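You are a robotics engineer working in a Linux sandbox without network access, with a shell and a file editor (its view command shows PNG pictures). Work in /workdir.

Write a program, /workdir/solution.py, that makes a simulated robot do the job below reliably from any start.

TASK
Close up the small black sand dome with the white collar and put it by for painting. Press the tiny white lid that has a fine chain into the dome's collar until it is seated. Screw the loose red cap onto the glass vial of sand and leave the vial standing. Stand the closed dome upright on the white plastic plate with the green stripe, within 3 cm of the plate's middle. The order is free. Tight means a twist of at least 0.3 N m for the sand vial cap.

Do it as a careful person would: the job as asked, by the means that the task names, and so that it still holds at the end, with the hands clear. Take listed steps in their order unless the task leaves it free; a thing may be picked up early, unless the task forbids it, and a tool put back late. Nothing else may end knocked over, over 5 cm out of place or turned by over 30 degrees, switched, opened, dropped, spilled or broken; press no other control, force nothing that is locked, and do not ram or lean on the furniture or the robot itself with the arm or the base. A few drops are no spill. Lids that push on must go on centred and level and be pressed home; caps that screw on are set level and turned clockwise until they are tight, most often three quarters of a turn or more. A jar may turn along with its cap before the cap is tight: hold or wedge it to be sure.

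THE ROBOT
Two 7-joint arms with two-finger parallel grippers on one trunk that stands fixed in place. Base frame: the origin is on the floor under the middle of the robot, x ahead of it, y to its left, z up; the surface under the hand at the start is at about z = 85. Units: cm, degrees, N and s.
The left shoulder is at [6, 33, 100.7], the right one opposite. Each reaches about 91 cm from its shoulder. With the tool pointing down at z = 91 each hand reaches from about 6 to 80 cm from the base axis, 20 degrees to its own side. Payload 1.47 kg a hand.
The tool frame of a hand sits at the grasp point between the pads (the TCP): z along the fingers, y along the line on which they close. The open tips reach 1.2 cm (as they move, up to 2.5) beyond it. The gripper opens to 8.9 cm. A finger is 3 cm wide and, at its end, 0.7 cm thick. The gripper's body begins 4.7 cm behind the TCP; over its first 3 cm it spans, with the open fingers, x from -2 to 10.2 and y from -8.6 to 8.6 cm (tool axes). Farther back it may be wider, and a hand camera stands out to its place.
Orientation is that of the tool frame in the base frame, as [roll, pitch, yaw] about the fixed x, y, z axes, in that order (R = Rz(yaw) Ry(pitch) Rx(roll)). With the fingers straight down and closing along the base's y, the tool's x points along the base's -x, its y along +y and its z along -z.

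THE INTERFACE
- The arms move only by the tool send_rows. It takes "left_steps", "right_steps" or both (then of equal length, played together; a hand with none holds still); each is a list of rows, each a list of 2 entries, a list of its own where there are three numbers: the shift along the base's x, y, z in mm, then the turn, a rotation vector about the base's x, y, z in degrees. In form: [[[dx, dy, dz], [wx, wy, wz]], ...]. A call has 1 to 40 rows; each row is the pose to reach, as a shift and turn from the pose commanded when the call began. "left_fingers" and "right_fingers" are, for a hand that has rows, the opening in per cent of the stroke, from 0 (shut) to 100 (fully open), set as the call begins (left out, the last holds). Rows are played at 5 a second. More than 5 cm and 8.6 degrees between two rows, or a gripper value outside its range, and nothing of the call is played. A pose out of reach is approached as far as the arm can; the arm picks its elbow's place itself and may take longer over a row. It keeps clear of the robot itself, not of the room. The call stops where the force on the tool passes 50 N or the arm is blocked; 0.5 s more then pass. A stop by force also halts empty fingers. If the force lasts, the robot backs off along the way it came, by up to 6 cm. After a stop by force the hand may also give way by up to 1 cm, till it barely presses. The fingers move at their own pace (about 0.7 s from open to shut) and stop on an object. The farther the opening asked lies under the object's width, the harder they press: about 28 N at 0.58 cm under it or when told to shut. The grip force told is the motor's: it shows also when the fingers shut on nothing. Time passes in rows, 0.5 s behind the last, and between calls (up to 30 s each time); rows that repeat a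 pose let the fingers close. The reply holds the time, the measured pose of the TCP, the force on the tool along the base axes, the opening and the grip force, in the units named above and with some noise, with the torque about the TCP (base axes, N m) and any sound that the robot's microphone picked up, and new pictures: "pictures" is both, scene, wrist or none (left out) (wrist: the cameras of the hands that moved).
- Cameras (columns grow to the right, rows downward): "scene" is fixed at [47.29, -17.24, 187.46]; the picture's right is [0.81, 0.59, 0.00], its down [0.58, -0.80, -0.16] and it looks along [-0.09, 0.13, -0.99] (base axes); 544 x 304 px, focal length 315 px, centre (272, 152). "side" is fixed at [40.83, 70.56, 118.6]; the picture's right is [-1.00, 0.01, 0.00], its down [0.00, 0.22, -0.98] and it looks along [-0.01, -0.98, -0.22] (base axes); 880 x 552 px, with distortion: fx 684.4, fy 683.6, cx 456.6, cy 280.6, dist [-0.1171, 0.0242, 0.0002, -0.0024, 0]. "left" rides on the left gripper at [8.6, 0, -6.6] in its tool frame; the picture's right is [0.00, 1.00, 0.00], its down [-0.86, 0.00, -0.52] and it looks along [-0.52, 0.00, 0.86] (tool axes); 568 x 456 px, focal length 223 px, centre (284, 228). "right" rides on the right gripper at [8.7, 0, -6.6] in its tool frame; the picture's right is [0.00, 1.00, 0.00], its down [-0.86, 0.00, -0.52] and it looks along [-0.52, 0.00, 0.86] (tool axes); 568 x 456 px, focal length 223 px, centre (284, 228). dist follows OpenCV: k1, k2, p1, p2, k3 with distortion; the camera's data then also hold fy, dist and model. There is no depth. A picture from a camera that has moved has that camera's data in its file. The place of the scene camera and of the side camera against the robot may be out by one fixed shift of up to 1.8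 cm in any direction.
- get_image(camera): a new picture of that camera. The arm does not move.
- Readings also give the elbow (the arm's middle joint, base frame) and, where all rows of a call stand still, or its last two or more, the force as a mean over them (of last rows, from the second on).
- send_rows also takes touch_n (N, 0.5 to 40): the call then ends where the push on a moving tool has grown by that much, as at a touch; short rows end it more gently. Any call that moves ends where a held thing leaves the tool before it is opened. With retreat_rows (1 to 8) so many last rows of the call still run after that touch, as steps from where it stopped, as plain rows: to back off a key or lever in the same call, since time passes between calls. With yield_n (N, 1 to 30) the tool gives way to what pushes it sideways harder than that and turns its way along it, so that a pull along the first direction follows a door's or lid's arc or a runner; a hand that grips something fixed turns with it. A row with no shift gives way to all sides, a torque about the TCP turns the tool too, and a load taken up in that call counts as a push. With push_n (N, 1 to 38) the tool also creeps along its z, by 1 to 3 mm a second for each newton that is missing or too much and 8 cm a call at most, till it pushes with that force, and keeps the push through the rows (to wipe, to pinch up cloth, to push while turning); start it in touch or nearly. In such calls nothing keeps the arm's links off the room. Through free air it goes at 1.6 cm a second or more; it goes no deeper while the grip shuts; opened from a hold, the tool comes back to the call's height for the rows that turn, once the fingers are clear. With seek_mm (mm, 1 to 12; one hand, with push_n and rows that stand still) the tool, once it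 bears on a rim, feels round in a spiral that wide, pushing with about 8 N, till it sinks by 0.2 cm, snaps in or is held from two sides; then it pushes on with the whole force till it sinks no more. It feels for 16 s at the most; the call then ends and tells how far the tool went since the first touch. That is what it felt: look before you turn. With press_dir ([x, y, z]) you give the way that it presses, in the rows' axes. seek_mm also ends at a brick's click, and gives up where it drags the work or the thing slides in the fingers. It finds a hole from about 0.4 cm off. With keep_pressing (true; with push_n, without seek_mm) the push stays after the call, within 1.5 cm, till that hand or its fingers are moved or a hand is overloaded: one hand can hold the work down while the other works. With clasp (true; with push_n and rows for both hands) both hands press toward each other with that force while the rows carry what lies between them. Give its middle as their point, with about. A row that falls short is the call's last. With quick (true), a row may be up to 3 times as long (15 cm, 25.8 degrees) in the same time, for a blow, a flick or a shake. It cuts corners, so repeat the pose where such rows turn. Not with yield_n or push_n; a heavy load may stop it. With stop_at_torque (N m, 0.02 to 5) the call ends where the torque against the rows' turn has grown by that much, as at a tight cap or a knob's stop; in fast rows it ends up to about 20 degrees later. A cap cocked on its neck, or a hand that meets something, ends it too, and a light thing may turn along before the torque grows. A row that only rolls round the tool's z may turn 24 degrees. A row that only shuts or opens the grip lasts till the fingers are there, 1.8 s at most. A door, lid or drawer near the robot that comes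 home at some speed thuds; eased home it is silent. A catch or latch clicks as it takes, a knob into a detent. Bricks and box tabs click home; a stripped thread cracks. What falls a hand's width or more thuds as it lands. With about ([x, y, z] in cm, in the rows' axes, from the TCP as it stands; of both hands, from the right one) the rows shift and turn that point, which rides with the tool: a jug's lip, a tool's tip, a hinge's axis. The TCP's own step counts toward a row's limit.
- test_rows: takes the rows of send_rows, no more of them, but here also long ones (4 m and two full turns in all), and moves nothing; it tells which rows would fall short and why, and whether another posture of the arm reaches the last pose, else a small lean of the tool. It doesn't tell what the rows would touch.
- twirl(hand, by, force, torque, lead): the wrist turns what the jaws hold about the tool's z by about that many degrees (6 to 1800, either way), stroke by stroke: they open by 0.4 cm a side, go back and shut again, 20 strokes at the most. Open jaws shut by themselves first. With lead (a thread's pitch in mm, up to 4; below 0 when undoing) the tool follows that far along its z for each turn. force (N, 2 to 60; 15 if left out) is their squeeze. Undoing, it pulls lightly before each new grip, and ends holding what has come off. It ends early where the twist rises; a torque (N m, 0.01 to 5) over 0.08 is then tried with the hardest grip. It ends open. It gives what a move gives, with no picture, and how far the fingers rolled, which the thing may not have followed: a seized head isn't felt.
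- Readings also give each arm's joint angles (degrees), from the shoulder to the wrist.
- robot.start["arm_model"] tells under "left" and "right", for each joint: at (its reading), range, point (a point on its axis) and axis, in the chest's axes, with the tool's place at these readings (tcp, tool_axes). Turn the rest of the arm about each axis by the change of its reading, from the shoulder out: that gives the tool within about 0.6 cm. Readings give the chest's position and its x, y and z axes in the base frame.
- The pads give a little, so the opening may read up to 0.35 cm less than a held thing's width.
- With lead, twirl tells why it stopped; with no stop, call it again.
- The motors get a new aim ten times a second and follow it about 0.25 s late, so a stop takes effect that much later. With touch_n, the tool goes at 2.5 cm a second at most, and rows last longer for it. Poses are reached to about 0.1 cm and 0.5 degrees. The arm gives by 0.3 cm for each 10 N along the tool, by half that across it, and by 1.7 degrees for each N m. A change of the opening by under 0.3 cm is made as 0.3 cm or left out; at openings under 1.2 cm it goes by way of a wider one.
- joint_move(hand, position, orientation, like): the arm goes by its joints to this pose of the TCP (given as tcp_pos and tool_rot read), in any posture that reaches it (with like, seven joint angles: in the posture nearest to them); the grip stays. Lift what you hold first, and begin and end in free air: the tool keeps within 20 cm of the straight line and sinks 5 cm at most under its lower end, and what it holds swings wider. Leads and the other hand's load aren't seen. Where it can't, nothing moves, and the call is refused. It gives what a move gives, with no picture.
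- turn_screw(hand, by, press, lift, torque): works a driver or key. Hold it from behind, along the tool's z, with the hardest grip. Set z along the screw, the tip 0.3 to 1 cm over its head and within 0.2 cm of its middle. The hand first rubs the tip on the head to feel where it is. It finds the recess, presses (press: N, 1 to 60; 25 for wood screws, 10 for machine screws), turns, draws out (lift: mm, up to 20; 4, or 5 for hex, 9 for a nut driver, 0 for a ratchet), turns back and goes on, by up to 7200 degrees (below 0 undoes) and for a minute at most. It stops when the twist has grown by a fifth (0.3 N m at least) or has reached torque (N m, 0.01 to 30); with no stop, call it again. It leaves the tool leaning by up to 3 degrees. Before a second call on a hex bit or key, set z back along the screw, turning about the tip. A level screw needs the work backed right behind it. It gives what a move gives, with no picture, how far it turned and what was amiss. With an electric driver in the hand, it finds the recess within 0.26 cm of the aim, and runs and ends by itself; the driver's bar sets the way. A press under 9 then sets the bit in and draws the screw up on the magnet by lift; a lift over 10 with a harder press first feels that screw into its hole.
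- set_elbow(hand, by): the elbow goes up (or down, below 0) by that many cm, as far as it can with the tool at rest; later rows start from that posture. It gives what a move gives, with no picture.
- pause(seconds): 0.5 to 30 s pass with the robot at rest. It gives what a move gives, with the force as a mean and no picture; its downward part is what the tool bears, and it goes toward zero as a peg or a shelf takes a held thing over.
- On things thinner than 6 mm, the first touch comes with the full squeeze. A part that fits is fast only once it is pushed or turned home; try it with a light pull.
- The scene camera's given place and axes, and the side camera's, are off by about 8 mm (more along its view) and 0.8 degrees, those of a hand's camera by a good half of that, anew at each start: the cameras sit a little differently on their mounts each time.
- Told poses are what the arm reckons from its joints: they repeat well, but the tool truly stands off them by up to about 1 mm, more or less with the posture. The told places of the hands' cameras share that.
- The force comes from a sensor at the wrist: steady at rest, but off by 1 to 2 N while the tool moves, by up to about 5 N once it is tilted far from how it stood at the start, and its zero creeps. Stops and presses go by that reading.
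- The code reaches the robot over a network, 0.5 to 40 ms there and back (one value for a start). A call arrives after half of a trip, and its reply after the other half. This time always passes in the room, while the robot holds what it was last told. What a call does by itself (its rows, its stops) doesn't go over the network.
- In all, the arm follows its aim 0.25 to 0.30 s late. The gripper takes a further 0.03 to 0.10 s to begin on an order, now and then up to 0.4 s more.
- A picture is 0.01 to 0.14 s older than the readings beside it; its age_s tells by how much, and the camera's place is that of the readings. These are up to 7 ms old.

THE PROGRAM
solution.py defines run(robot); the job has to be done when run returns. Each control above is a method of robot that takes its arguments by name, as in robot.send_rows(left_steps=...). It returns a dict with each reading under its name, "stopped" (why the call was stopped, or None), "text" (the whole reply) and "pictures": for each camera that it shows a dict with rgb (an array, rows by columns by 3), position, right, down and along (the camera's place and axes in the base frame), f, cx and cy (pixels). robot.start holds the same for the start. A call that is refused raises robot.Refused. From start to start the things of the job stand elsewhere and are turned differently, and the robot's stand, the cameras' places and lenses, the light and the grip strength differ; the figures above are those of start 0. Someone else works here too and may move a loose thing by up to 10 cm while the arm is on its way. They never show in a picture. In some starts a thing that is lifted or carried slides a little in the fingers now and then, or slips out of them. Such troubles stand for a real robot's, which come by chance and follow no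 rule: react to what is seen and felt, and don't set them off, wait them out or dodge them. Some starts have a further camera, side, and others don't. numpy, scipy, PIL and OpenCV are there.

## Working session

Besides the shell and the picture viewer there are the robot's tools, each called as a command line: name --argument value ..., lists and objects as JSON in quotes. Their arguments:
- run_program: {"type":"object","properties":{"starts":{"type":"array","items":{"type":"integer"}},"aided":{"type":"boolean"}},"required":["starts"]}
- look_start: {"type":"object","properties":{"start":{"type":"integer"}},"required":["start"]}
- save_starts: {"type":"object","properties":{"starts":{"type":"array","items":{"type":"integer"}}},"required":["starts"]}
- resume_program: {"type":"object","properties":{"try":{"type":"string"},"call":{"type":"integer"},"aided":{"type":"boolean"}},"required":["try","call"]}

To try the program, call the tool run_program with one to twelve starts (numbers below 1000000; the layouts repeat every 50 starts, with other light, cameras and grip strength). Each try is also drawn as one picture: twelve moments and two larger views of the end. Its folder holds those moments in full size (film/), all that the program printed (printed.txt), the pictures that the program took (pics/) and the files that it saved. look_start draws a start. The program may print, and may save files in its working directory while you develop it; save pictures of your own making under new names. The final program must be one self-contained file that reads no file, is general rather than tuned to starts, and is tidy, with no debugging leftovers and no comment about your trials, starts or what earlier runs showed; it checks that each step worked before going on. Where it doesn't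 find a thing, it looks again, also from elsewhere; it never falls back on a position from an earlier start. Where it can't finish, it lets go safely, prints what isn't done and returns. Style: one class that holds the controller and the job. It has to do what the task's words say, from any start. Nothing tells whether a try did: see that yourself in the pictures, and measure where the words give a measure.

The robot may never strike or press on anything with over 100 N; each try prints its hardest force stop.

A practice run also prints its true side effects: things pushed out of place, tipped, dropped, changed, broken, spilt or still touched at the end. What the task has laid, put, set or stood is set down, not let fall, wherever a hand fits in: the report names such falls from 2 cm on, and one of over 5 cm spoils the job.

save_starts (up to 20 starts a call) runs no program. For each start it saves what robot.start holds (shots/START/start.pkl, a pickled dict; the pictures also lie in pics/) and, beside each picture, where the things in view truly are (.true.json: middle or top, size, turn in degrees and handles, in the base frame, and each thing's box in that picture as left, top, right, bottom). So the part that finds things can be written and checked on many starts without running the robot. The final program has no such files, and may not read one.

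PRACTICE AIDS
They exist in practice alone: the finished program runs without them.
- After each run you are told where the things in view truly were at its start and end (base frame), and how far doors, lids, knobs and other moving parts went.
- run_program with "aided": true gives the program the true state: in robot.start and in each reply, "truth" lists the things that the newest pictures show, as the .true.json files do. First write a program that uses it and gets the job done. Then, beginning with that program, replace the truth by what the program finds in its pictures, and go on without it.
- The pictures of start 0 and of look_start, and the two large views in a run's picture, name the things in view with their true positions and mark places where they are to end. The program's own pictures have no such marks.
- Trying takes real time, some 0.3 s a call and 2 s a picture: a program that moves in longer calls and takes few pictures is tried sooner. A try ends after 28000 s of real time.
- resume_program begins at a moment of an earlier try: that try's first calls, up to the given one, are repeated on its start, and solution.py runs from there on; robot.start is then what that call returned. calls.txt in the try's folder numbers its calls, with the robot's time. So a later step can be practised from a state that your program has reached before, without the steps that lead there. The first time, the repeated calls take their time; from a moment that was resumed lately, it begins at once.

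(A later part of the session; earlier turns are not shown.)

```bash
cd /workdir; cat src/2_eyes.py src/3_relief.py src/3b_room.py
```

```text
    # ---- pictures and the cameras' mounts ----

    def look(self, hand):
        return self.take_in(hand, self.robot.get_image(camera=hand)["pictures"][hand])

    def take_in(self, hand, picture):
        u, _, v = np.linalg.svd(np.column_stack([picture["right"], picture["down"], picture["along"]]))
        view = SimpleNamespace(
            hand=hand, rgb=np.asarray(picture["rgb"], np.float32), told=(np.array(picture["position"], float), u @ v),
            lens=np.array([[picture["f"], 0, picture["cx"] - 0.5], [0, picture["f"], picture["cy"] - 0.5], [0, 0, 1]]),
            tool=self.pose(hand), gap=self.gap(hand))
        view.log = np.log(view.rgb + 12)
        view.grey = view.log.mean(2)
        view.free = self.free_pixels(view)
        return view

    def free_pixels(self, view, margin=4):
        """Where the gripper does not hide the scene."""
        mask = np.ones(view.grey.shape, np.uint8)
        place, axes = view.tool
        for box in gripper_boxes(view.gap)[:14]:
            corners = np.array(list(itertools.product(*box))) @ axes.T + place
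            cv2.fillConvexPoly(mask, cv2.convexHull(self.project(view, corners).round().astype(np.int32)), 0)
        mask[int(len(mask) * 0.86):] = 0
        return cv2.erode(mask, None, iterations=margin if self.mount[view.hand].any() else 20)

    def camera(self, view, mount=None):
        """The camera's place and axes, corrected for how it sits on its mount."""
        mount = self.mount[view.hand] if mount is None else mount
        place, axes = view.told
        return place + axes @ mount[:3], axes @ Rotation.from_rotvec(mount[3:6]).as_matrix()

    def project(self, view, points):
        place, axes = self.camera(view)
        seen = (np.asarray(points) - place) @ (view.lens @ axes.T).T
        return seen[..., :2] / np.maximum(seen[..., 2:], 0.5)

    def plane(self, view, z):
        """The homography from (x, y) on the level plane at z to the view's pixels."""
        place, axes = self.camera(view)
        return view.lens @ axes.T @ np.column_stack([[1, 0, 0], [0, 1, 0], z * UP - place])

    def flatten(self, view, image, z, grid, outside=0, how=cv2.INTER_LINEAR):
        """An image of the view, drawn onto a grid (corner, cell, shape) on the level plane at z."""
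        (x, y), cell, shape = grid
        onto = self.plane(view, z) @ [[0, cell, x], [cell, 0, y], [0, 0, 1]]
        flat = cv2.warpPerspective(image, onto, shape[::-1], flags=how | cv2.WARP_INVERSE_MAP, borderValue=[outside] * 4)
        flat[np.add.outer(onto[2, 1] * np.arange(shape[0]), onto[2, 0] * np.arange(shape[1])) + onto[2, 2] < 1] = outside
        return flat

    @staticmethod
    def grain(grey, size=2.0):
        """The fine texture of an image, with its contrast evened out."""
        fine = grey - cv2.GaussianBlur(grey, (0, 0), size)
        return fine / np.sqrt(cv2.GaussianBlur(fine * fine, (0, 0), size * 1.5) + 0.004 ** 2)

    def match_table(self, one, two, coarse):
        """Rays, in each camera's axes, to the same patches of the table top."""
        places = [self.camera(view)[0] for view in (one, two)]
        cell = coarse * (max(places[0][2], places[1][2]) - self.table) / one.lens[0, 0]
        size = int(520 / coarse)
        corner = (places[0] + places[1])[:2] / 2 - cell * size / 2
        grid, flats, shared = (corner, cell, (size, size)), [], 1
        for view, place in zip((one, two), places):
            blur = 0.8 * cell * view.lens[0, 0] / (place[2] - self.table)
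            flat = self.flatten(view, cv2.GaussianBlur(view.grey, (0, 0), blur), self.table, grid)
            flats.append(np.uint8(np.clip(128 + 45 * self.grain(flat, 3.0), 0, 255)))
            shared = shared & self.flatten(view, view.free, self.table, grid)
        spots = np.argwhere(cv2.erode(shared, np.ones((25, 25), np.uint8))[::10, ::10])[:, ::-1].astype(np.float32) * 10
        if len(spots) < 10:
            return None
        ahead = cv2.calcOpticalFlowPyrLK(*flats, spots, None, winSize=(25, 25), maxLevel=1)[0]
        back, _, error = cv2.calcOpticalFlowPyrLK(*flats[::-1], ahead, None, winSize=(25, 25), maxLevel=1)
        good = (np.linalg.norm(back - spots, axis=1) < 0.3) & (error[:, 0] < 32)
        rays = []
        for view, found in ((one, spots), (two, ahead)):
            place, axes = self.camera(view)
            points = np.column_stack([corner + found[good, ::-1] * cell, np.full(good.sum(), self.table)])
            rays.append((points - place) @ axes)
        return one, two, *rays, cell

    def calibrate(self, views, rounds=(1,)):
        """Fit one hand's camera mount and the table's height so that the views agree on the table top."""
        hand, settled = views[0].hand, 10 * any(self.matches.values())

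        def misses(values):
            found = [values[:6] / [3, 3, 3, 0.03, 0.03, 0.03], [(values[6] - self.table) * settled]]
            for one, two, rays1, rays2, cell in matches:
                spots = []
                for view, rays in ((one, rays1), (two, rays2)):
                    place, axes = self.camera(view, values)
                    rays = rays @ axes.T
                    spots.append(place + rays * ((values[6] - place[2]) / rays[:, 2:]))
                found.append((spots[0] - spots[1])[:, :2].ravel() / cell)
            return np.concatenate(found)

        for coarse in rounds:
            matches = [self.match_table(one, two, coarse) for one, two in itertools.combinations(views, 2)]
            matches = self.matches[hand] + [match for match in matches if match]
            values = np.append(self.mount[hand], self.table)
            for scale in (1, 0.25):
                values = least_squares(misses, values, loss="cauchy", f_scale=scale,
                                       x_scale=[1, 1, 1, 0.03, 0.03, 0.03, 1]).x
            self.mount[hand], self.table = values[:6], self.table if settled else values[6]
        self.matches[hand] = matches
        for view in views:
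            view.free = self.free_pixels(view)

    # ---- the relief of the table ----

    def sweep(self, views, deep):
        """Give each view the height of what its pixels show, by trying level planes against the other views."""
        rows, columns = views[0].grey.shape
        marks, nearness = [], np.append(np.arange(0.995, 1.09, 0.005), 1.09 * 1.012 ** np.arange(75))
        if deep:
            nearness = np.append(np.arange(0.26, 0.97, 0.02), nearness)
        for view in views:
            soft = cv2.GaussianBlur(view.log, (0, 0), 0.7)
            grey = soft.mean(2)
            marks.append(np.dstack([0.5 * self.grain(grey), 2 * (grey - np.median(grey[view.free > 0])),
                                    4 * (soft[..., 0] - soft[..., 2]), 9 * (1 - view.free)]).astype(np.float32))
        for view, own in zip(views, marks):
            room = self.camera(view)[0][2] - self.table
            levels = self.table + room * (1 - 1 / nearness)
            best, view.heights = np.full((2, rows, columns), 1.3, np.float32)
            view.heights[:] = np.nan
            for z in levels:
                first, second = np.full((2, rows, columns), 3, np.float32)
                back = np.linalg.inv(self.plane(view, z))
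                for other, theirs in zip(views, marks):
                    if other is not view:
                        moved = cv2.warpPerspective(theirs, self.plane(other, z) @ back, (columns, rows),
                                                    flags=cv2.INTER_LINEAR | cv2.WARP_INVERSE_MAP, borderValue=[9] * 4)
                        cost = cv2.blur(np.minimum(cv2.transform(cv2.absdiff(moved, own), np.ones((1, 4))), 2), (7, 7))
                        first, second = np.minimum(first, cost), np.minimum(second, np.maximum(first, cost))
                cost = (first + second) / 2 + 0.04 * (z > self.table + 1.8) + 0.02 * (z < self.table - 0.5)
                better = (cost < best) & (view.free > 0)
                best[better], view.heights[better] = cost[better], z
            view.heights = cv2.medianBlur(np.nan_to_num(view.heights), 5)
            view.heights[view.heights == 0] = np.nan

    def fuse(self, views, low, high):
        """Redraw the relief between two corners from swept views, wherever enough of them see it."""
        first, last = (np.clip(self.cell(corner), 0, self.relief.shape) for corner in (low, high))
        window = np.s_[first[0]:last[0], first[1]:last[1]]
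        grid = (AREA[0] + first * CELL, CELL, tuple(last - first))
        relief, sure = np.zeros(grid[2], np.float32), np.zeros(grid[2], bool)
        for height in np.arange(0, 19, 0.15):
            z = self.table + height
            below = z - np.array([self.flatten(view, view.heights, z, grid, np.nan, cv2.INTER_NEAREST) for view in views])
            slack = 0.2 + 0.03 * height
            hits, free = (abs(below) < slack).sum(0), (below > slack).sum(0)
            solid = (hits >= 2 + (height > 12)) & (hits > 2 * free) & ((free == 0) | (height < 6) | (hits >= 4))
            relief[solid] = height - np.where(abs(below) < slack, below, 0).sum(0)[solid] / hits[solid]
            sure |= solid
        self.relief[window][sure] = relief[sure]

    @staticmethod
    def cell(point):
        return np.round((np.asarray(point)[..., :2] - AREA[0]) / CELL).astype(int)

    def round_about(self, name, margin):
        """The cells that a thing covers where it was last seen."""
        spots = AREA[0] + np.stack(np.indices(self.relief.shape), axis=-1) * CELL
        return np.linalg.norm(spots - self.places[name][:2], axis=2) < THINGS[name].width / 2 + margin

    def note(self, name, pose):
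        """Keep where a thing is now, and clear the relief where it was."""
        if name in self.places:
            self.relief[self.round_about(name, 0.7)] = 0
        self.places[name] = pose
        self.map_room()

    def map_room(self, without=(), floor=0.0):
        """Work out, level by level, how far each cell is from whatever stands there, but for some things."""
        relief = cv2.morphologyEx(self.relief, cv2.MORPH_OPEN, np.ones((2, 2), np.uint8))
        relief = cv2.morphologyEx(relief, cv2.MORPH_CLOSE, np.ones((5, 5), np.uint8))
        patches, _ = ndimage.label(relief > 1.5)
        relief[(patches > 0) & (np.bincount(patches.ravel())[patches] < 45)] = 0
        for name in self.places:
            relief[self.round_about(name, 0.7)] = 0
        for name in self.places.keys() - set(without) - {held.name for held in self.held.values() if held}:
            relief = np.maximum(relief, self.round_about(name, 0.1) * THINGS[name].height)
        self.room = []
        for height in np.arange(0, 22, RISE):
            solid = np.uint8(relief > max(height - RISE, floor + 0.4))
            self.room.append(np.minimum(cv2.distanceTransform(1 - solid, cv2.DIST_L2, 5), 50)
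                             - cv2.distanceTransform(solid, cv2.DIST_L2, 3).clip(0, 50))
        self.room = np.array(self.room) * np.float32(CELL)

    @staticmethod
    def skin(boxes):
        """Points over the faces of boxes."""
        points = []
        for box in boxes:
            pitch = 0.35 if np.ptp(box, axis=1).prod() < 25 else 0.9
            block = np.stack(np.meshgrid(*[np.linspace(*span, int(np.ptp(span) / pitch) + 2) for span in box]), axis=-1)
            face = np.ones(block.shape[:3], bool)
            face[1:-1, 1:-1, 1:-1] = False
            points.append(block[face])
        return np.vstack(points)

    def leeway(self, points):
        """How far each point is, sideways, from the nearest obstacle."""
        index = np.column_stack([(points[:, 2] - self.table) / RISE, (points[:, :2] - AREA[0]) / CELL])
        return ndimage.map_coordinates(self.room, index.T, order=1, mode="nearest")

    def clearance(self, hand, skin, place, angles):
        """The least leeway of the gripper and of the underside of what it holds."""
        points, held = skin @ attitude(angles).T, self.held[hand]
        if held:
            thing = THINGS[held.name]
            under = heading(np.arange(0, 360, 20)) * thing.width / 2 - thing.hang * UP
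            points = np.vstack([points, attitude(angles) @ held.spot + under])
        return self.leeway(points + place).min()

    def choose(self, hand, gap, options, way=UP):
        """Of grasps (place, angles, cost) that are come at from this way, the best in reach, with its whole cost."""
        skin, rated = self.skin(gripper_boxes(gap)), []
        for place, angles, cost in options:
            if self.reaches(hand, place, angles):
                axes = attitude(angles)
                back = -unit(axes[:, 2] * [1, 1, 0]) if way is None else way
                leeway = np.min([self.leeway(skin @ axes.T + place + back * far) for far in (0, 1, 2.5, 5)], axis=0)
                cost += (np.clip(0.6 - leeway, 0, 1.2) ** 2).sum()
                cost += 12 * sum(np.linalg.norm(place - at) < 2 and abs(angles - how).max() < 4 for at, how in self.misses)
                rated.append((place, angles, cost))
        place, angles, cost = min(rated, key=lambda option: option[2], default=(None, None, np.inf))
        self.chosen = [(place, angles)] if rated else []
        return place, angles, cost

    def route(self, hand, start, goal, z, bend, step):
        """Poses up to z, across and down. The tool swings round only while it hangs down, and stays in reach."""
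        ends = [np.concatenate([end[:2], [max(end[2], z)], end[3:]]) for end in (start, goal)]
        between = [part * ends[1] + (1 - part) * ends[0] for part in (0.3, 0.7)]
        for pose, end in zip(between, ends):
            pose[:3] += bend * heading(np.degrees(np.arctan2(*(goal - start)[1::-1])) + 90)
            if abs(goal[3] - start[3]) > 65:
                pose[3:] = end[3], *np.clip(end[4:], -20, 20)
        way = np.vstack([self.line(*pair, step) for pair in itertools.pairwise([start, ends[0], *between, ends[1], goal])])
        for pose in way[:-1]:
            pose[:3] += heading(SIDE[hand] * self.inward(hand, pose)) * max(0, -self.spare_reach(hand, pose[:3], pose[3:]))
        return way

    def travel(self, hand, place, angles, gap=None):
        """Go to a pose through free air, no higher than need be; a load goes round things rather than over them."""
        gap, bends, step = (None, (0, 6, -6, 12, -12), 2.0) if self.held[hand] else (gap, (0,), 3.5)
        skin = self.skin(gripper_boxes(max(self.gap(hand), gap or 0)))
        start, goal = np.concatenate(self.aim[hand]), np.concatenate([place, angles])
        for z, bend in itertools.product(np.arange(min(start[2], goal[2], self.table + 28), self.table + 29), bends):
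            level = [pose for pose in self.route(hand, start, goal, z, bend, 1.5) if pose[2] > z - 0.01]
            room = [self.clearance(hand, skin, pose[:3] - UP, pose[3:]) for pose in level]
            if min(room) > min(1.5, room[0] - 0.1, room[-1] - 0.1) > 0 and (not bend or np.min(level, axis=0)[0] > 33):
                break
        else:
            bend = 0
        self.follow(hand, self.route(hand, start, goal, z, bend, step), gap)
        if abs(self.state[hand + "_joint angles"][2]) > 40:
            self.state = self.robot.set_elbow(hand=hand, by=25)
```

```bash
cd /workdir; cat src/4_find.py src/5_fit.py src/6_locate.py src/6b_pick.py
```

```text
    # ---- finding the things ----

    def likeness(self, view, stuff):
        """How much each pixel looks like this stuff, from 0 to 1."""
        def ramp(values, no, yes):
            return np.clip((values - no) / (yes - no), 0, 1)

        if stuff == "plate or dome":
            return np.max([self.likeness(view, part) for part in ("white", "green", "black")], axis=0)
        red, green, blue = cv2.split(view.log)
        wood = (view.free > 0) & (red - blue > 0.3)
        warm, light = red - blue - np.median((red - blue)[wood]) + 0.58, view.grey - np.median(view.grey[wood])
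        if stuff == "black":
            return ramp(light, -0.5, -1.3)
        if stuff == "red":
            return ramp(red - green, 0.3, 0.65)
        if stuff == "green":
            return ramp(green - red, 0.0, 0.08) * ramp(green - blue, 0.08, 0.2)
        if stuff == "wood":
            return ramp(abs(warm - 0.58), 0.25, 0.12) * ramp(abs(light), 0.5, 0.25)
        white = ramp(abs(warm), 0.5, 0.15) * ramp(light, -0.7, -0.1)
        if stuff == "white":
            return white
        if stuff == "small white":
            height = np.nan_to_num(view.heights) - np.float32(self.table)
            return white * ramp(height, 0.7, 1.1) * ramp(height, 2.6, 2.1)
        around = [cv2.medianBlur(np.uint8(np.clip(image * 80 + 128, 0, 255)), 71) / np.float32(80) - 1.6
                  for image in (light, warm)]
        return (ramp(np.maximum((around[0] - light) / 0.3, (around[1] - warm) / 0.15), 0.15, 1)
                * ramp(light, -1.3, -0.9) * ramp(warm, 0.1, 0.25) * ramp(red - green, 0.45, 0.3))

    def section(self, views, stuff, height):
        """How much the views agree that this stuff fills each cell at this height."""
        grid = (AREA[0], CELL, self.relief.shape)
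        seen = np.sort([self.flatten(view, np.where(view.free, self.likeness(view, stuff), np.float32(np.nan)),
                                     self.table + height, grid, np.nan) for view in views], axis=0)
        count = (~np.isnan(seen)).sum(0)
        lower = np.arange(len(views))[:, None, None] < (count + 1) // 2
        return np.where(count >= 2, np.where(lower, seen, 0).sum(0) / np.maximum((count + 1) // 2, 1), 0).astype(np.float32)

    @staticmethod
    def band(image, inner, outer):
        """The mean over a ring round each cell."""
        reach = np.arange(-int(outer / CELL), int(outer / CELL) + 1) * CELL
        radius = np.hypot(*np.meshgrid(reach, reach))
        ring = np.float32((radius >= inner) & (radius <= outer))
        return cv2.filter2D(image, -1, ring / ring.sum())

    @staticmethod
    def oblong(image):
        """How much the image stands out, round each cell, in the shape of the plate."""
        spots = (np.stack(np.indices((85, 85)), axis=-1) - 42) * CELL
        found = []
        for angle in range(0, 180, 6):
            beyond = (abs(spots @ heading([angle, angle + 90])[:, :2].T) - PLATE / 2).max(2)
            inside, outside = np.float32(beyond < 0), np.float32((beyond > 0) & (beyond < 1))
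            found.append(cv2.filter2D(image, -1, inside / inside.sum() - outside / outside.sum()))
        return np.max(found, axis=0)

    def spot(self, views, name):
        """Places where the thing may be, with their merit, the best first."""
        def blob(stuff, height, inner, outer):
            cut = self.section(views, stuff, height)
            return self.band(cut, 0, inner) - self.band(cut, outer, outer * 1.4)

        if name == "dome":
            merit = np.minimum(blob("black", 2.0, 2.0, 2.9) * 1.5, self.band(self.section(views, "white", 4.4), 0.6, 0.9) * 1.5)
        elif name == "cap":
            merit = blob("red", 0.8, 1.2, 1.9)
        elif name == "vial":
            merit = np.maximum(sum(blob("sand", height, 1.3, 2.0) for height in (1, 3, 5)) / 3, blob("red", 6.9, 1.2, 1.9))
        elif name == "plate":
            stripe = self.band(self.section(views, "green", 0.4), 0, 5)
            merit = self.oblong(self.section(views, "plate or dome", 0.4)) * np.minimum(0.4 + 40 * stripe, 1)
        else:
            merit = np.maximum(blob("small white", 1.0, 0.5, 1.1), blob("small white", 1.4, 0.5, 1.1))
        peaks = np.argwhere((merit == ndimage.maximum_filter(merit, 15)) & (merit > 0.15))
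        return sorted(((merit[tuple(peak)], AREA[0] + peak * CELL) for peak in peaks), key=lambda found: -found[0])

    # ---- fitting shapes to the pictures ----

    @staticmethod
    def sample(image, pixels):
        pixels = np.float32(pixels).reshape(len(pixels), -1, 2)
        return cv2.remap(image, pixels[..., 0], pixels[..., 1], cv2.INTER_LINEAR)

    def outline(self, view, shape, centres, axes):
        """For each pose of a turned shape: its middle in the view, points round its outline and their normals."""
        one = unit(np.cross(axes, [0.31, 0.23, 0.11]))
        turn = heading(np.arange(0, 360, 15))[:, :2]
        rim = np.einsum("tk,knd->ntd", turn, np.array([one, np.cross(axes, one)]))
        rims = np.concatenate([(centres + axes * height)[:, None] + rim * radius for height, radius in shape], axis=1)
        pixels = self.project(view, rims)
        middle = pixels.mean(1, keepdims=True)
        ways = heading(np.arange(0, 360, 7.5))[:, :2]
        reach = ((pixels - middle) @ ways.T).max(1)[:, None] / np.maximum(ways @ ways.T, 1e-3)
        return middle, middle + reach.min(2)[..., None] * ways, ways[reach.argmin(2)]

    def judge(self, views, shape, stuff):
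        """A function that tells, for each view, how well poses (x, y, z, bearing, tilt) fit the edges in it."""
        images = []
        for view in views:
            red, _, blue = cv2.split(view.log)
            colour = view.log[..., 0] - view.log[..., 1] if stuff == "red" else red - blue
            like = np.ones_like(red) if stuff is None else self.likeness(view, stuff)
            images.append(cv2.GaussianBlur(np.dstack([view.grey, 1.5 * colour, like, np.float32(view.free)]), (0, 0), 0.6))

        def merits(poses):
            found = []
            for view, image in zip(views, images):
                middle, rim, normals = self.outline(view, shape, poses[:, :3], heading(poses[:, 3], poses[:, 4]))
                near, far, inside = (self.sample(image, pixels) for pixels in
                                     (rim - 0.8 * normals, rim + 0.8 * normals, rim - 2.0 * normals))
                edge = np.sqrt(np.linalg.norm(near[..., :2] - far[..., :2], axis=2) + 0.02) - 0.15
                found.append((edge * inside[..., 2] * far[..., 3] - 0.15 * (1 - inside[..., 2])).mean(1))
            return np.array(found)

        return merits

    def climb(self, merits, guess, spread, leash=0):
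        """The best pose near a guess, by random search, with its merit. The leash is the cost of straying."""
        kept, merit = np.empty((0, len(guess))), np.empty(0)
        for k in range(22):
            seeds = kept[self.random.integers(len(kept), size=80)] if k else np.tile(guess, (240, 1))
            tries = seeds + self.random.normal(size=seeds.shape) * spread * 0.84 ** k
            kept = np.vstack([kept, tries])
            merit = np.append(merit, merits(tries).mean(0) - ((tries - guess) ** 2 * leash).sum(1))
            best = np.argsort(-merit)[:12]
            kept, merit = kept[best], merit[best]
        return kept.mean(0), merit[0]

    # ---- locating ----

    def survey(self, hand):
        """Look over one half of the bench from above."""
        self.park(OTHER[hand])
        views = []
        for x, y, yaw, lean in SURVEY:
            place = np.array([x, y * SIDE[hand], self.table + 24])
            self.travel(hand, place, np.array([yaw * SIDE[hand], lean, 0.0]), STROKE)
            views.append(self.look(hand))
        if not self.matches[hand]:
            self.calibrate(views, rounds=(4, 2, 1))
        self.sweep(views, deep=True)
        self.overview[hand] = views
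        self.fuse(self.overview["left"] + self.overview["right"], *AREA)
        self.map_room()

    def scan(self, hand, spot, height, yaws, gap=STROKE):
        """Pictures from above a spot, from several sides."""
        skin, views = self.skin(gripper_boxes(gap)), []
        yaws = SIDE[hand] * np.array(yaws, float)
        for yaw in yaws[::1 if abs(yaws[0] - self.aim[hand][1][0]) < abs(yaws[-1] - self.aim[hand][1][0]) else -1]:
            place, angles = np.append(spot[:2], self.table + height) + 3 * heading(yaw), np.array([yaw, 0, 0])
            while self.spare_reach(hand, place, angles) < 0:
                place = place + heading(SIDE[hand] * self.inward(hand, place))
            while place[2] < self.table + 24 and self.clearance(hand, skin, place - UP, angles) < 1:
                place = place + UP
            self.travel(hand, place, angles, gap)
            views.append(self.look(hand))
        self.views = views
        return views

    def fit(self, views, name, spot):
        """The pose (x, y, z, bearing, tilt) of a thing that the views show near a spot, with its merit."""
        if name == "plate":
            return np.append(spot, self.table + 0.4), 1
        pixels = [self.project(view, [[*spot, self.table + 1]]) for view in views]
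        views = [view for view, pixel in zip(views, pixels) if self.sample(view.free, pixel)[0, 0]][:4] or views
        found, base = [], self.table
        if name == "lid":
            base += ndimage.median_filter(self.relief, 3)[tuple(self.cell(spot))]
        for shape, stuff, height, tilt in THINGS[name].lies:
            merits = self.judge(views, shape, stuff)
            for bearing in range(0, 360, 90) if tilt else [0]:
                guess = np.array([*spot, base + height, bearing, tilt])
                found.append(self.climb(merits, guess, np.array([0.22, 0.22, 0.1, 30 * (tilt > 0), 0]), [0, 0, 0.25, 0, 0]))
        return max(found, key=lambda fitted: fitted[1])

    def shows(self, point, stuff):
        """Whether the last close views show this stuff round a point."""
        ring = point + 0.25 * heading(np.arange(0, 360, 30))
        return np.median([self.sample(self.likeness(view, stuff), self.project(view, ring)) for view in self.views]) > 0.5

    def find(self, views, name, near=(6, 0), within=80):
        """Poses that the thing may have, as far as these views tell, with their merit, the best first."""
        found = []
        for merit, spot in [found for found in self.spot(views, name) if np.linalg.norm(found[1] - near) < within][:5]:
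            pose, shaped = self.fit(views, name, spot)
            found.append((merit * shaped, pose))
        return sorted(found, key=lambda rated: -rated[0])

    def has_chain(self, views, lid):
        """Whether a chain or its bar lies beside the lid."""
        merits, guess = self.bar_judge(views), lid[:3] - 1.5 * heading(lid[3]) * (lid[4] > 30) - 0.5 * UP
        return any(self.climb(merits, np.append(guess, [bearing, 90]), np.array([1, 1, 0.05, 30, 0]),
                              [0.01, 0.01, 1, 0, 0])[1] > 0.08 for bearing in range(0, 180, 30))

    def inspect(self, hand, name, spot):
        """Look for a thing closely round a spot. Returns its pose, or None."""
        for _ in range(3):
            views = self.scan(hand, spot, *SCANS.get(name, (12, (50, 130, 210))))
            self.calibrate(views)
            if name == "lid":
                self.sweep(views, deep=False)
                self.fuse(views, spot[:2] - 12, spot[:2] + 12)
            near = [pose for merit, pose in self.find(views, name, spot[:2], 13)
                    if merit > THINGS[name].merit and (name != "lid" or self.has_chain(views, pose))]
            if not near:
                return None
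            if np.linalg.norm(near[0][:2] - spot[:2]) < 3:
                return near[0]
            spot = near[0]
        return None

    def candidates(self, name):
        """Spots to look for a thing at: where it was last, then what the surveys suggest, old and new."""
        if name in self.places:
            yield self.places[name]
        for fresh in (False, True):
            for hand in SIDE if fresh else ():
                self.survey(hand)
            for _, pose in self.find(self.overview["left"] + self.overview["right"], name)[:3]:
                yield pose

    def locate(self, hand, name):
        for spot in self.candidates(name):
            self.park(OTHER[hand])
            pose = self.inspect(hand, name, spot)
            if pose is not None:
                self.note(name, pose)
                return pose
        raise self.Setback(f"the {name} is not to be found")

    def take_stock(self):
        for hand in SIDE:
            self.survey(hand)
        for name in ("dome", "vial", "cap", "plate"):
            for _, pose in self.find(self.overview["left"] + self.overview["right"], name)[:1]:
                self.note(name, pose)
        return True


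    # ---- picking up and setting down ----

    def grasps(self, hand, thing, pose, floor, yaws):
        """Grasps across a thing's axis, with the fingers as nearly along it as the surface under it allows."""
        for yaw in yaws:
            ahead, aside, up = heading(pose[3] - yaw, pose[4])
            slope, skew = (np.degrees(np.arctan2(ahead, up)) + 150) % 360 - 150, np.degrees(np.arcsin(aside))
            for lean in {np.clip(-slope, -62, 30), *((-40, 0) if pose[4] > 40 else ())} if abs(skew) < 19 else ():
                angles, cant = np.array([yaw, lean, 0.0]), abs(slope + lean)
                out, _, down = heading(0, abs(lean))
                corner = np.clip(1.5 - (pose[2] - self.table - floor - thing.depth * down) / max(out, 0.01), 0, 1.05)
                spot = [np.sign(lean) * corner, 0, tip_reach(thing.width) - thing.depth]
                awkward = abs(SIDE[hand] * yaw - self.inward(hand, pose)) / 200
                yield pose[:3] - attitude(angles) @ spot, angles, 0.04 * skew ** 2 + cant / 20 + 60 * (cant > 22) + awkward

    def confirm(self, hand, name, pose):
        """Make sure, just before the fingers go round it, that a thing still stands where it stood."""
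        view = self.look(hand)
        found = [self.climb(self.judge([view], shape, stuff), pose, np.array([0.1, 0.1, 0.1, 0, 0]), [0.3, 0.3, 0.3, 0, 0])[1]
                 for shape, stuff, _, _ in THINGS[name].lies]
        if max(found) < 0.15:
            raise self.Setback(f"the {name} has been moved")

    def pick(self, hand, name, pose, under=None, yaws=None):
        """Close the fingers on a thing, which may rest on another. Keeps where it is in the tool frame."""
        thing = THINGS[name]._replace(depth=0.37) if under == "dome" else THINGS[name]
        gap, floor = 1.4 * thing.width, pose[2] - 0.7 - self.table if name == "lid" and not under else 0
        self.map_room((name, under), floor)
        place, angles, _ = self.choose(hand, gap, self.grasps(hand, thing, pose, floor, yaws or SIDE[hand] * np.arange(20, 290, 3)))
        if place is None:
            raise self.Setback(f"the {name} is out of reach")
        self.map_room(floor=floor)
        self.travel(hand, place + max(4, thing.depth + 2.5) * UP, angles, gap)
        if thing.height > 4:
            self.confirm(hand, name, pose)
        if self.move(hand, place + 0.4 * UP, step=0.4, touch_n=3):
            raise self.Setback(f"something is in the way of the {name}")
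        if self.move(hand, place - 0.3 * UP * (angles[1] < -45), step=0.1, touch_n=2):
            self.shift(hand, 0.03 * UP)
        self.fingers(hand, thing.width - (0.2 if name == "lid" else 0.5))
        if not self.holds(hand, name):
            raise self.Setback(f"the fingers missed the {name}")
        place, axes = self.pose(hand)
        self.held[hand] = SimpleNamespace(name=name, spot=(pose[:3] - place) @ axes * [1, 0, 1],
                                          axis=heading(pose[3], pose[4]) @ axes, free=under != "dome")
        self.map_room(floor=floor)
        return self.held[hand]

    def take(self, hand, name):
        """Lift a thing off the bench, with the fingers along its axis; if need be, lay it down better first."""
        for _ in range(5):
            held = self.pick(hand, name, self.locate(hand, name))
            self.shift(hand, (4.5 if name == "lid" else 1.5) * UP, step=0.4)
            if held.axis[2] < -0.87:
                return held
            self.lay(hand, self.free_spots(hand))
        raise self.Setback(f"the {name} does not lie so that it can be taken")

    def free_spots(self, hand, count=6):
        """Bare places on the bench, each with a cost for the way there and for what stands near."""
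        bare = self.band(self.section(self.overview["left"] + self.overview["right"], "wood", 0), 0, 5)[::15, ::15]
        spots = np.array([[*AREA[0] + cell * 15 * CELL, self.table] for cell in np.argwhere(bare > 0.8)]).reshape(-1, 3)
        costs = (np.linalg.norm(spots - self.aim[hand][0], axis=1) / 15 - self.leeway(spots).clip(0, 9) / 1.5
                 + np.linalg.norm(spots[:, :2] - [48, 12 * SIDE[hand]], axis=1) / 10)
        return [(spots[k], costs[k]) for k in np.argsort(costs)[:count]]

    def lay(self, hand, spots):
        """Set the held thing down at one of these spots, as nearly the way it should rest as the hand can turn it."""
        held, options = self.held[hand], []
        cant, hang = np.degrees(np.arctan2(-held.axis[0], -held.axis[2])), THINGS[held.name].hang
        ways = [(90, 76), (270, -76)] if held.name == "lid" else [(SIDE[hand] * yaw, 0) for yaw in range(20, 290, 10)]
        for (spot, cost), (yaw, slope) in itertools.product(spots, ways):
            angles = np.array([yaw, np.clip(cant - slope, -62, 30), 0])
            cost += abs(cant - slope - angles[1]) / 10 + abs(yaw - self.aim[hand][1][0]) / 200
            options.append((spot + hang * UP - attitude(angles) @ held.spot, angles, cost))
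        place, angles, _ = self.choose(hand, 1.4 * THINGS[held.name].width, options)
        if place is None:
            raise self.Setback(f"there is no place for the {held.name}")
        trail = heading(90) * 0.6 * (held.name == "lid")
        self.travel(hand, place + 1.5 * UP - 4 * trail, angles)
        if not self.shift(hand, 6 * (trail - UP), step=0.15, touch_n=3):
            raise self.Setback(f"the {held.name} found nothing to rest on")
        self.let_go(hand)

    def let_go(self, hand):
        """Open the fingers and draw them back along their length."""
        held, (place, axes) = self.held[hand], self.pose(hand)
        if held or place[2] < self.table + 18:
            self.held[hand] = None
            if held:
                self.note(held.name, np.append(place + axes @ held.spot, [0, 0]))
            self.fingers(hand, max(self.gap(hand), THINGS[held.name].width if held else 0) + 1.1)
            self.shift(hand, -5 * axes[:, 2], step=0.7)

    def feel_in(self, hand, place, pitch):
        """Dab round a place where the held thing rests on a rim, till it sinks in."""
        offsets = [pitch * (a * heading(0) + b * heading(60)) for a, b in itertools.product(range(-3, 4), repeat=2)]
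        for offset in sorted(offsets, key=np.linalg.norm)[:37]:
            way = np.tile(np.concatenate(self.aim[hand]), (10, 1))
            way[2:, :2] = (place + offset)[:2]
            way[:, 2] = place[2] + np.array([0.4, 0.6, 0.6, 0.5, 0.3, 0.15, 0.05, -0.05, -0.13, -0.2])
            self.follow(hand, way, hold=2)
            if self.pose(hand)[0][2] < place[2] - 0.11:
                return
        raise self.Setback("the opening was not found")
```

```bash
cd /workdir; cat src/7_lid.py src/8_vial.py src/9_run.py
```

```text
    # ---- the lid ----

    @staticmethod
    def upright(axis, yaw):
        """The tool's angles that stand this axis of its frame upright."""
        return np.array([yaw, np.clip(-np.degrees(np.arcsin(axis[0])), -62, 45), np.degrees(np.arctan2(axis[1], abs(axis[2])))])

    def watch_posts(self, collar):
        """Two poses from which the right camera sees the collar from the side."""
        posts = []
        for wanted in (-105, -55):
            options = []
            for bearing, slope in itertools.product(range(-125, -19, 5), (60, 52, 44, 30)):
                angles = np.array([bearing - 90, 0, 5 - slope])
                place = collar + UP + 13 * heading(bearing, slope) - attitude(angles) @ [8.6, 0, -6.6]
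                if all(35 <= abs(angles[0] - other[0]) <= 60 for _, other in posts):
                    options.append((place, angles, (60 - slope) / 4 + abs(bearing - wanted) / 30))
            place, angles, _ = self.choose("right", 0, options)
            if place is None:
                raise self.Setback("the right hand finds no place to watch the collar from")
            posts.append((place, angles))
        return posts

    def watch(self, posts, collar, earlier=None):
        """Pictures from the posts and from the left hand, brought to agree on the collar, or else as earlier ones were."""
        order, views = sorted(range(2), key=lambda k: abs(posts[k][1][0] - self.aim["right"][1][0])), {}
        for k in order:
            if np.linalg.norm(self.aim["right"][0] - posts[k][0]) > 0.1:
                self.travel("right", *posts[k], 0)
            views[k] = self.look("right")
        views = [views[0], views[1], self.look("left")]
        for k, view in enumerate(views):
            view.free = self.free_pixels(view, 1)
            if earlier:
                view.drift = earlier[k].drift
            else:
                found, merit = self.climb(self.judge([view], COLLAR, "white"), np.append(collar, [0, 0]),
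                                          np.array([0.15, 0.15, 0.15, 0, 0]), [0.2, 0.2, 0.2, 0, 0])
                if merit < 0.3 and view.hand == "right":
                    raise self.Setback("the dome is not where it was")
                view.drift = collar - found[:3]
            view.told = view.told[0] + view.drift, view.told[1]
        return views

    def find_held_lid(self, views):
        """Correct where the lid is in the fingers by what the views show."""
        held, (place, axes) = self.held["left"], self.pose("left")
        x, y, z = axes @ held.axis
        guess = np.append(place + axes @ held.spot, np.degrees([np.arctan2(y, x), np.arccos(z)]))
        lid, _ = self.climb(self.judge(views, LID, None), guess, np.array([0.15, 0.15, 0.15, 120, 8]), [0.1, 0.1, 0.1, 0, 0])
        held.spot, held.axis = (lid[:3] - place) @ axes, heading(lid[3], lid[4]) @ axes

    def bar_judge(self, views):
        """A function that tells, for each view, how well thin lines in it fit poses of the bar at the chain's end."""
        images = [cv2.GaussianBlur(np.dstack([view.log, np.float32(view.free)]), (0, 0), 0.7) for view in views]
        marks = np.linspace(-1.4, 1.4, 28)
        weights = np.select([abs(marks) < 0.15, abs(marks) < 1.05], [0, 1], -0.6)

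        def merits(poses):
            points, found = poses[:, None, :3] + heading(poses[:, 3], poses[:, 4])[:, None] * marks[:, None], []
            for view, image in zip(views, images):
                pixels = self.project(view, points)
                span = pixels[:, -1:] - pixels[:, :1] + 1e-6
                on, *beside = (self.sample(image, pixels + unit(span)[..., ::-1] * [far, -far]) for far in (0, 3, -3))
                ridge = np.linalg.norm(on[..., :3] - np.array(beside)[..., :3], axis=3).min(0)
                found.append((ridge / (ridge + 0.15) - 0.35) * on[..., 3] @ weights * np.linalg.norm(span[:, 0], axis=1) / 900)
            return np.array(found)

        return merits

    def find_bar(self, views, guess):
        """The middle of the hanging bar, and the way to its lower end."""
        merits = self.bar_judge(views)
        found = [self.climb(merits, np.append(guess, [bearing, 105]), np.array([0.12, 0.12, 0.12, 15, 20]), [0.3, 0.3, 0.3, 0, 0])
                 for bearing in range(0, 360, 30)]
        bar, merit = max(found, key=lambda fitted: fitted[1])
        along = heading(bar[3], bar[4])
        return bar[:3], along * -np.sign(along[2]), merit

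    def find_collar(self, views, collar):
        return self.climb(self.judge(views, COLLAR, "white"), np.append(collar, [0, 0]),
                          np.array([0.2, 0.2, 0.2, 0, 0]), [0.1, 0.1, 0.1, 0, 0])[0][:3]

    def tug(self, over, collar):
        """Raise the lid bit by bit. Returns whether the chain stirs the dome, which shows that the bar is inside."""
        seen = []
        for height in (-1.2, *np.arange(-0.7, 0.6, 0.15)):
            self.move("left", over + height * UP, step=0.1, hold=3)
            view = self.look("right")
            seen.append(self.project(view, self.find_collar([view], collar)))
            if np.linalg.norm(seen[-1] - seen[0]) > 2.5:
                self.move("left", over - 1.2 * UP, step=0.08, hold=5)
                return True
        return False

    def thread_lid(self, collar):
        """Let the bar down through the collar, lower end first, and stand the lid on the collar's rim."""
        held, posts = self.held["left"], self.watch_posts(collar)
        angles = self.upright(held.axis, LID_YAW)
        over = collar + CHAIN * UP - attitude(angles) @ held.spot
        if held.free:
            self.travel("left", over + 2.2 * UP, angles)
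        else:
            self.move("left", np.append(self.aim["left"][0][:2], over[2] - 1.4), step=0.2)
            self.move("left", over - 1.2 * UP, angles, step=0.3, turn=5)
            views = self.watch(posts, collar)
            self.threaded = self.threaded or self.tug(over, collar)
        for path in THREADING[:1] * 2 + THREADING[1:] + THREADING:
            if self.threaded:
                return self.stand_lid(self.watch(posts, collar, views), collar)
            held.free = True
            self.move("left", over + 1.8 * UP, step=0.3, hold=25)
            views = self.watch(posts, collar)
            bar, low, _ = self.find_bar(views, collar + 1.8 * UP)
            over, way = self.aim["left"][0] + collar - bar, [np.concatenate(self.aim["left"])]
            for along, height, step in path:
                way.extend(self.line(way[-1], np.append(over + along * low * [1, 1, 0] + height * UP, angles), step))
            held.free = False
            self.follow("left", np.array(way[1:]), hold=15)
            self.threaded = self.tug(over, collar)
        if self.threaded:
            return self.stand_lid(self.watch(posts, collar, views), collar)
        held.free = True
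        raise self.Setback("the bar does not go through the collar")

    def stand_lid(self, views, collar):
        """Stand the lid on the collar, so far off its middle that it cannot tip into the hole."""
        collar = self.find_collar(views, collar)
        self.find_held_lid(views)
        held = self.held["left"]
        angles = self.upright(held.axis, LID_YAW)
        place = collar + 0.4 * heading(next(self.sides)) + PLUG * UP - attitude(angles) @ held.spot
        self.move("left", place + 0.7 * UP, angles, step=0.2, turn=3)
        self.move("left", place - 0.4 * UP, step=0.05, touch_n=2)
        self.pressed = False
        self.let_go("left")

    def lid_on_dome(self, collar):
        """The lid's pose, if the last close views show it on the collar or hanging from it."""
        if self.shows(collar, "white"):
            rests = [(0.35, PLUG, 0, 0), (0, 0.15, 0, 0), (0.2, 0.5, 24, 0.05)]
        elif "lid" in self.places and np.linalg.norm(self.places["lid"][:2] - collar[:2]) < 6:
            rests = [(1.5, 0.2, 70, 0), (2.3, -0.9, 120, 0)]
        else:
            return None
        merits, found = self.judge(self.views, LID, "white"), [(None, 0.25)]
        for (out, height, tilt, doubt), bearing in itertools.product(rests, range(0, 360, 60)):
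            lid, merit = self.climb(merits, np.append(collar + out * heading(bearing) + height * UP, [bearing, tilt]),
                                    np.array([0.15, 0.15, 0.1, 30, 8 * (out > 1)]) * (1 + out), [0.02, 0.02, 0.2, 0, 0])
            if (np.linalg.norm(lid[:2] - collar[:2]) > 1.1) == (out > 1):
                found.append((lid, merit - doubt))
        return max(found, key=lambda fitted: fitted[1])[0]

    def centre_lid(self, collar, lid):
        """Take the lid from above where it stands on the rim, and feel it into the collar."""
        self.pick("left", "lid", lid, under="dome")
        self.feel_in("left", self.pose("left")[0] + (collar - lid[:3]) * [1, 1, 0], 0.1)
        self.shift("left", -0.13 * UP)
        self.let_go("left")

    def press_lid(self, collar):
        """Press the lid with the shut fingers till it snaps in, and feel how high it then stands."""
        above, angles = collar + 4.1 * UP, np.array([self.inward("left", collar), 0, 0])
        self.travel("left", above + UP, angles, 0)
        for force in (12, 20, 30):
            self.move("left", above, angles, step=0.4, hold=3)
            self.move("left", collar, step=0.1, touch_n=force)
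            self.shift("left", 0.7 * UP)
            if "snap" in self.sound:
                break
        self.move("left", above, angles, step=0.4)
        self.move("left", collar + 2 * UP, step=0.08, touch_n=2)
        self.pressed, self.seated = True, 2.8 < self.pose("left")[0][2] - collar[2] < 3.3
        self.shift("left", 4 * UP, step=0.8)

    def close_dome(self):
        """One round of closing the dome, begun with a look at how far that has got. Returns whether it is closed."""
        collar = self.locate("left", "dome")[:3]
        if self.seated and self.shows(collar, "white"):
            return True
        lid = self.lid_on_dome(collar)
        if lid is None:
            self.locate("left", "vial")
            self.take("left", "lid")
            self.threaded = False
            self.thread_lid(collar)
        elif self.threaded and not self.pressed and np.linalg.norm(lid[:2] - collar[:2]) < 0.2 and lid[2] < collar[2] + 0.55:
            self.press_lid(collar)
        elif self.threaded and lid[4] == 0 and lid[2] > collar[2] + 0.5:
            self.centre_lid(collar, lid)
            self.press_lid(collar)
        else:
            self.pick("left", "lid", lid, under="dome")
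            self.thread_lid(collar)
        return False

    def put_dome_by(self):
        """One round of standing the dome on the plate. Returns whether it stands there."""
        plate, dome = self.locate("right", "plate"), self.locate("right", "dome")
        if np.linalg.norm(dome[:2] - plate[:2]) < 1.5:
            return True
        self.locate("right", "vial")
        self.pick("right", "dome", dome)
        self.shift("right", 1.5 * UP, step=0.4)
        self.lay("right", [(plate, 0)])
        return False

    # ---- the vial ----

    def side_grasp(self, vial):
        """How the left hand can hold the vial from the side and leave the right wrist room to turn, with the cost."""
        options = []
        for yaw in np.arange(203 - self.inward("right", vial), self.inward("left", vial) - 25, 3):
            angles = np.array([yaw, -75, 0])
            options.append((vial[:3] + 3.6 * UP - 1.6 * attitude(angles)[:, 2], angles, (140 - yaw) / 30))
        self.map_room(("vial", "cap"))
        grasp = self.choose("left", 4.5, options, way=None)
        self.map_room()
        return grasp

    def make_way(self):
        """Move the dome, or failing that the vial, to a place that lets the left hand get at the vial."""
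        plate = self.locate("right", "plate")
        for name, spots in (("dome", [(plate, -20)]), ("vial", [])):
            pose, good = self.locate("right", name), []
            for spot, cost in spots + self.free_spots("right", 30):
                self.places[name] = spot
                hindrance = self.side_grasp(self.places["vial"])[2]
                if hindrance < HINDRANCE:
                    good.append((spot, cost + hindrance))
            self.places[name] = pose
            if good:
                self.pick("right", name, pose)
                self.shift("right", 1.5 * UP, step=0.4)
                return self.lay("right", good)
        raise self.Setback("there is no room to hold the vial")

    def hold_vial(self, vial, place, angles):
        self.travel("left", place + 6 * heading(angles[0]), angles, 4.5)
        self.confirm("left", "vial", vial)
        if self.move("left", place, step=0.4, touch_n=3):
            raise self.Setback("something is in the way of the vial")
        self.fingers("left", 3.2)
        self.fingers("left", 0)
        if not self.holds("left", "vial"):
            raise self.Setback("the fingers missed the vial")

    def set_cap(self, vial, angles):
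        """Feel for the vial's rim with the held cap, then for its neck, and leave the cap on the thread."""
        place = vial[:3] + 7.15 * UP - attitude(angles) @ self.held["right"].spot
        self.travel("right", place + 2 * UP + 0.6 * attitude(angles)[:, 1], angles)
        if not self.shift("right", -3 * UP, step=0.08, touch_n=2):
            raise self.Setback("the cap did not meet the vial")
        self.feel_in("right", np.append(place[:2], self.pose("right")[0][2]), 0.2)
        self.held["right"].free = False
        self.shift("right", -UP, step=0.08, touch_n=3)
        self.let_go("right")

    def examine_cap(self, vial, yaws):
        """The pose of the cap on the vial, as the right camera sees it."""
        views = []
        for yaw in yaws:
            self.move("right", vial[:3] + 12 * UP, np.array([yaw, 0, 0]), gap=6)
            views.append(self.look("right"))
        merits = self.judge(views, CAP, "red")
        found = [self.climb(merits, np.append(vial[:3] + 6.7 * UP, [bearing, 0]), np.array([0.2, 0.2, 0.2, 30, 5]))
                 for bearing in (0, 60, 120)]
        cap, merit = max(found, key=lambda fitted: fitted[1])
        if merit < 0.25:
            raise self.Setback("the cap is not on the vial")
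        return cap

    def tighten(self, cap, first, last):
        """Turn the cap clockwise in strokes between two yaws, and in small steps once it is snug, till it is tight."""
        thing, snug = THINGS["cap"], False
        place = cap[:3] + (tip_reach(thing.width) - thing.depth) * UP
        self.move("right", place + 2 * UP, np.array([first, 0, 0]), gap=3.8)
        if self.move("right", place, step=0.2, touch_n=3):
            raise self.Setback("something is in the way of the cap")
        for _ in range(int(480 / (first - last)) + 1):
            slack = self.state["right_ft_torque"][2]
            self.fingers("right", 0)
            if not self.holds("right", "cap"):
                raise self.Setback("the fingers missed the cap")
            if not snug:
                end = place - PITCH * (first - last) / 360 * UP
                snug = self.move("right", end, np.array([last, 0, 0]), turn=4, stop_at_torque=0.15)
            if snug:
                for step in range(int((self.aim["right"][1][0] - last + 3) / 1.4)):
                    self.move("right", angles=self.aim["right"][1] - [1.4, 0, 0], hold=2)
                    twist = self.state["right_ft_torque"][2] - slack
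                    if twist >= TWIST:
                        return
                    if step > 4 and twist < 0.12:
                        snug = False
                        break
            place = place - PITCH * (first - self.aim["right"][1][0]) / 360 * UP
            self.fingers("right", 3.8)
            self.move("right", place, np.array([first, 0, 0]))
        raise self.Setback("the cap does not get tight")

    def cap_vial(self):
        """One round of capping the vial. Returns whether it stands there with its cap tight."""
        vial = self.locate("left", "vial")
        capped = self.shows(vial[:3] + 7.1 * UP, "red")
        if capped and self.tight:
            return True
        place, angles, hindrance = self.side_grasp(vial)
        if hindrance > HINDRANCE:
            self.make_way()
            return False
        middle = angles[0] - 360
        first, last = middle + 40, max(middle - 40, -150 - self.inward("right", vial))
        level = np.array([(first + last) / 2, 0, 0])
        if not capped:
            self.take("right", "cap")
        self.travel("right", vial[:3] - 15 * heading(middle) + 11 * UP, level)
        self.hold_vial(vial, place, angles)
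        if not capped:
            self.set_cap(vial, level)
        cap = self.examine_cap(vial, (last, level[0], first))
        if abs(cap[4]) > 9 or cap[2] > self.table + 7.0:
            self.pick("right", "cap", cap, under="vial", yaws=[level[0]])
            raise self.Setback("the cap does not sit on the thread")
        self.tighten(cap, first, last)
        self.let_go("right")
        self.tight = self.examine_cap(vial, (last, level[0], first))[2] < self.table + 6.7
        self.park("right")
        self.let_go("left")
        return False

    # ---- the whole job ----

    def recover(self):
        """Free both hands: set down what can be carried, and let go of the rest where it is."""
        self.misses, self.chosen = self.misses + self.chosen, []
        for hand in ("right", "left"):
            held = self.held[hand]
            self.aim_here(hand)
            if held and held.free and self.holds(hand, held.name):
                held.free = False
                self.shift(hand, 1.5 * UP, step=0.4)
            else:
                self.let_go(hand)
        for hand in SIDE:
            if self.held[hand]:
                self.park(OTHER[hand])
                self.lay(hand, self.free_spots(hand))
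        self.upset = False

    def insist(self, step, rounds):
        """Repeat a step, with a recovery after each setback, till it reports that its work is done."""
        for _ in range(rounds):
            try:
                if self.upset:
                    self.recover()
                if step():
                    return True
            except (self.Setback, self.robot.Refused) as trouble:
                print(f"Setback: {trouble}")
                self.upset = True
        return False

    def stand_clear(self):
        for hand in SIDE:
            self.park(hand)
        return True

    def run(self):
        self.insist(self.take_stock, 3)
        steps = [(self.close_dome, "the dome is not closed"), (self.cap_vial, "the vial's cap is not tight"),
                 (self.put_dome_by, "the dome does not stand on the plate")]
        undone = [complaint for step, complaint in steps if not self.insist(step, 10)]
        self.insist(self.stand_clear, 3)
        print("Not done: " + "; ".join(undone) + "." if undone else "All done.")


def run(robot):
    Job(robot).run()
```

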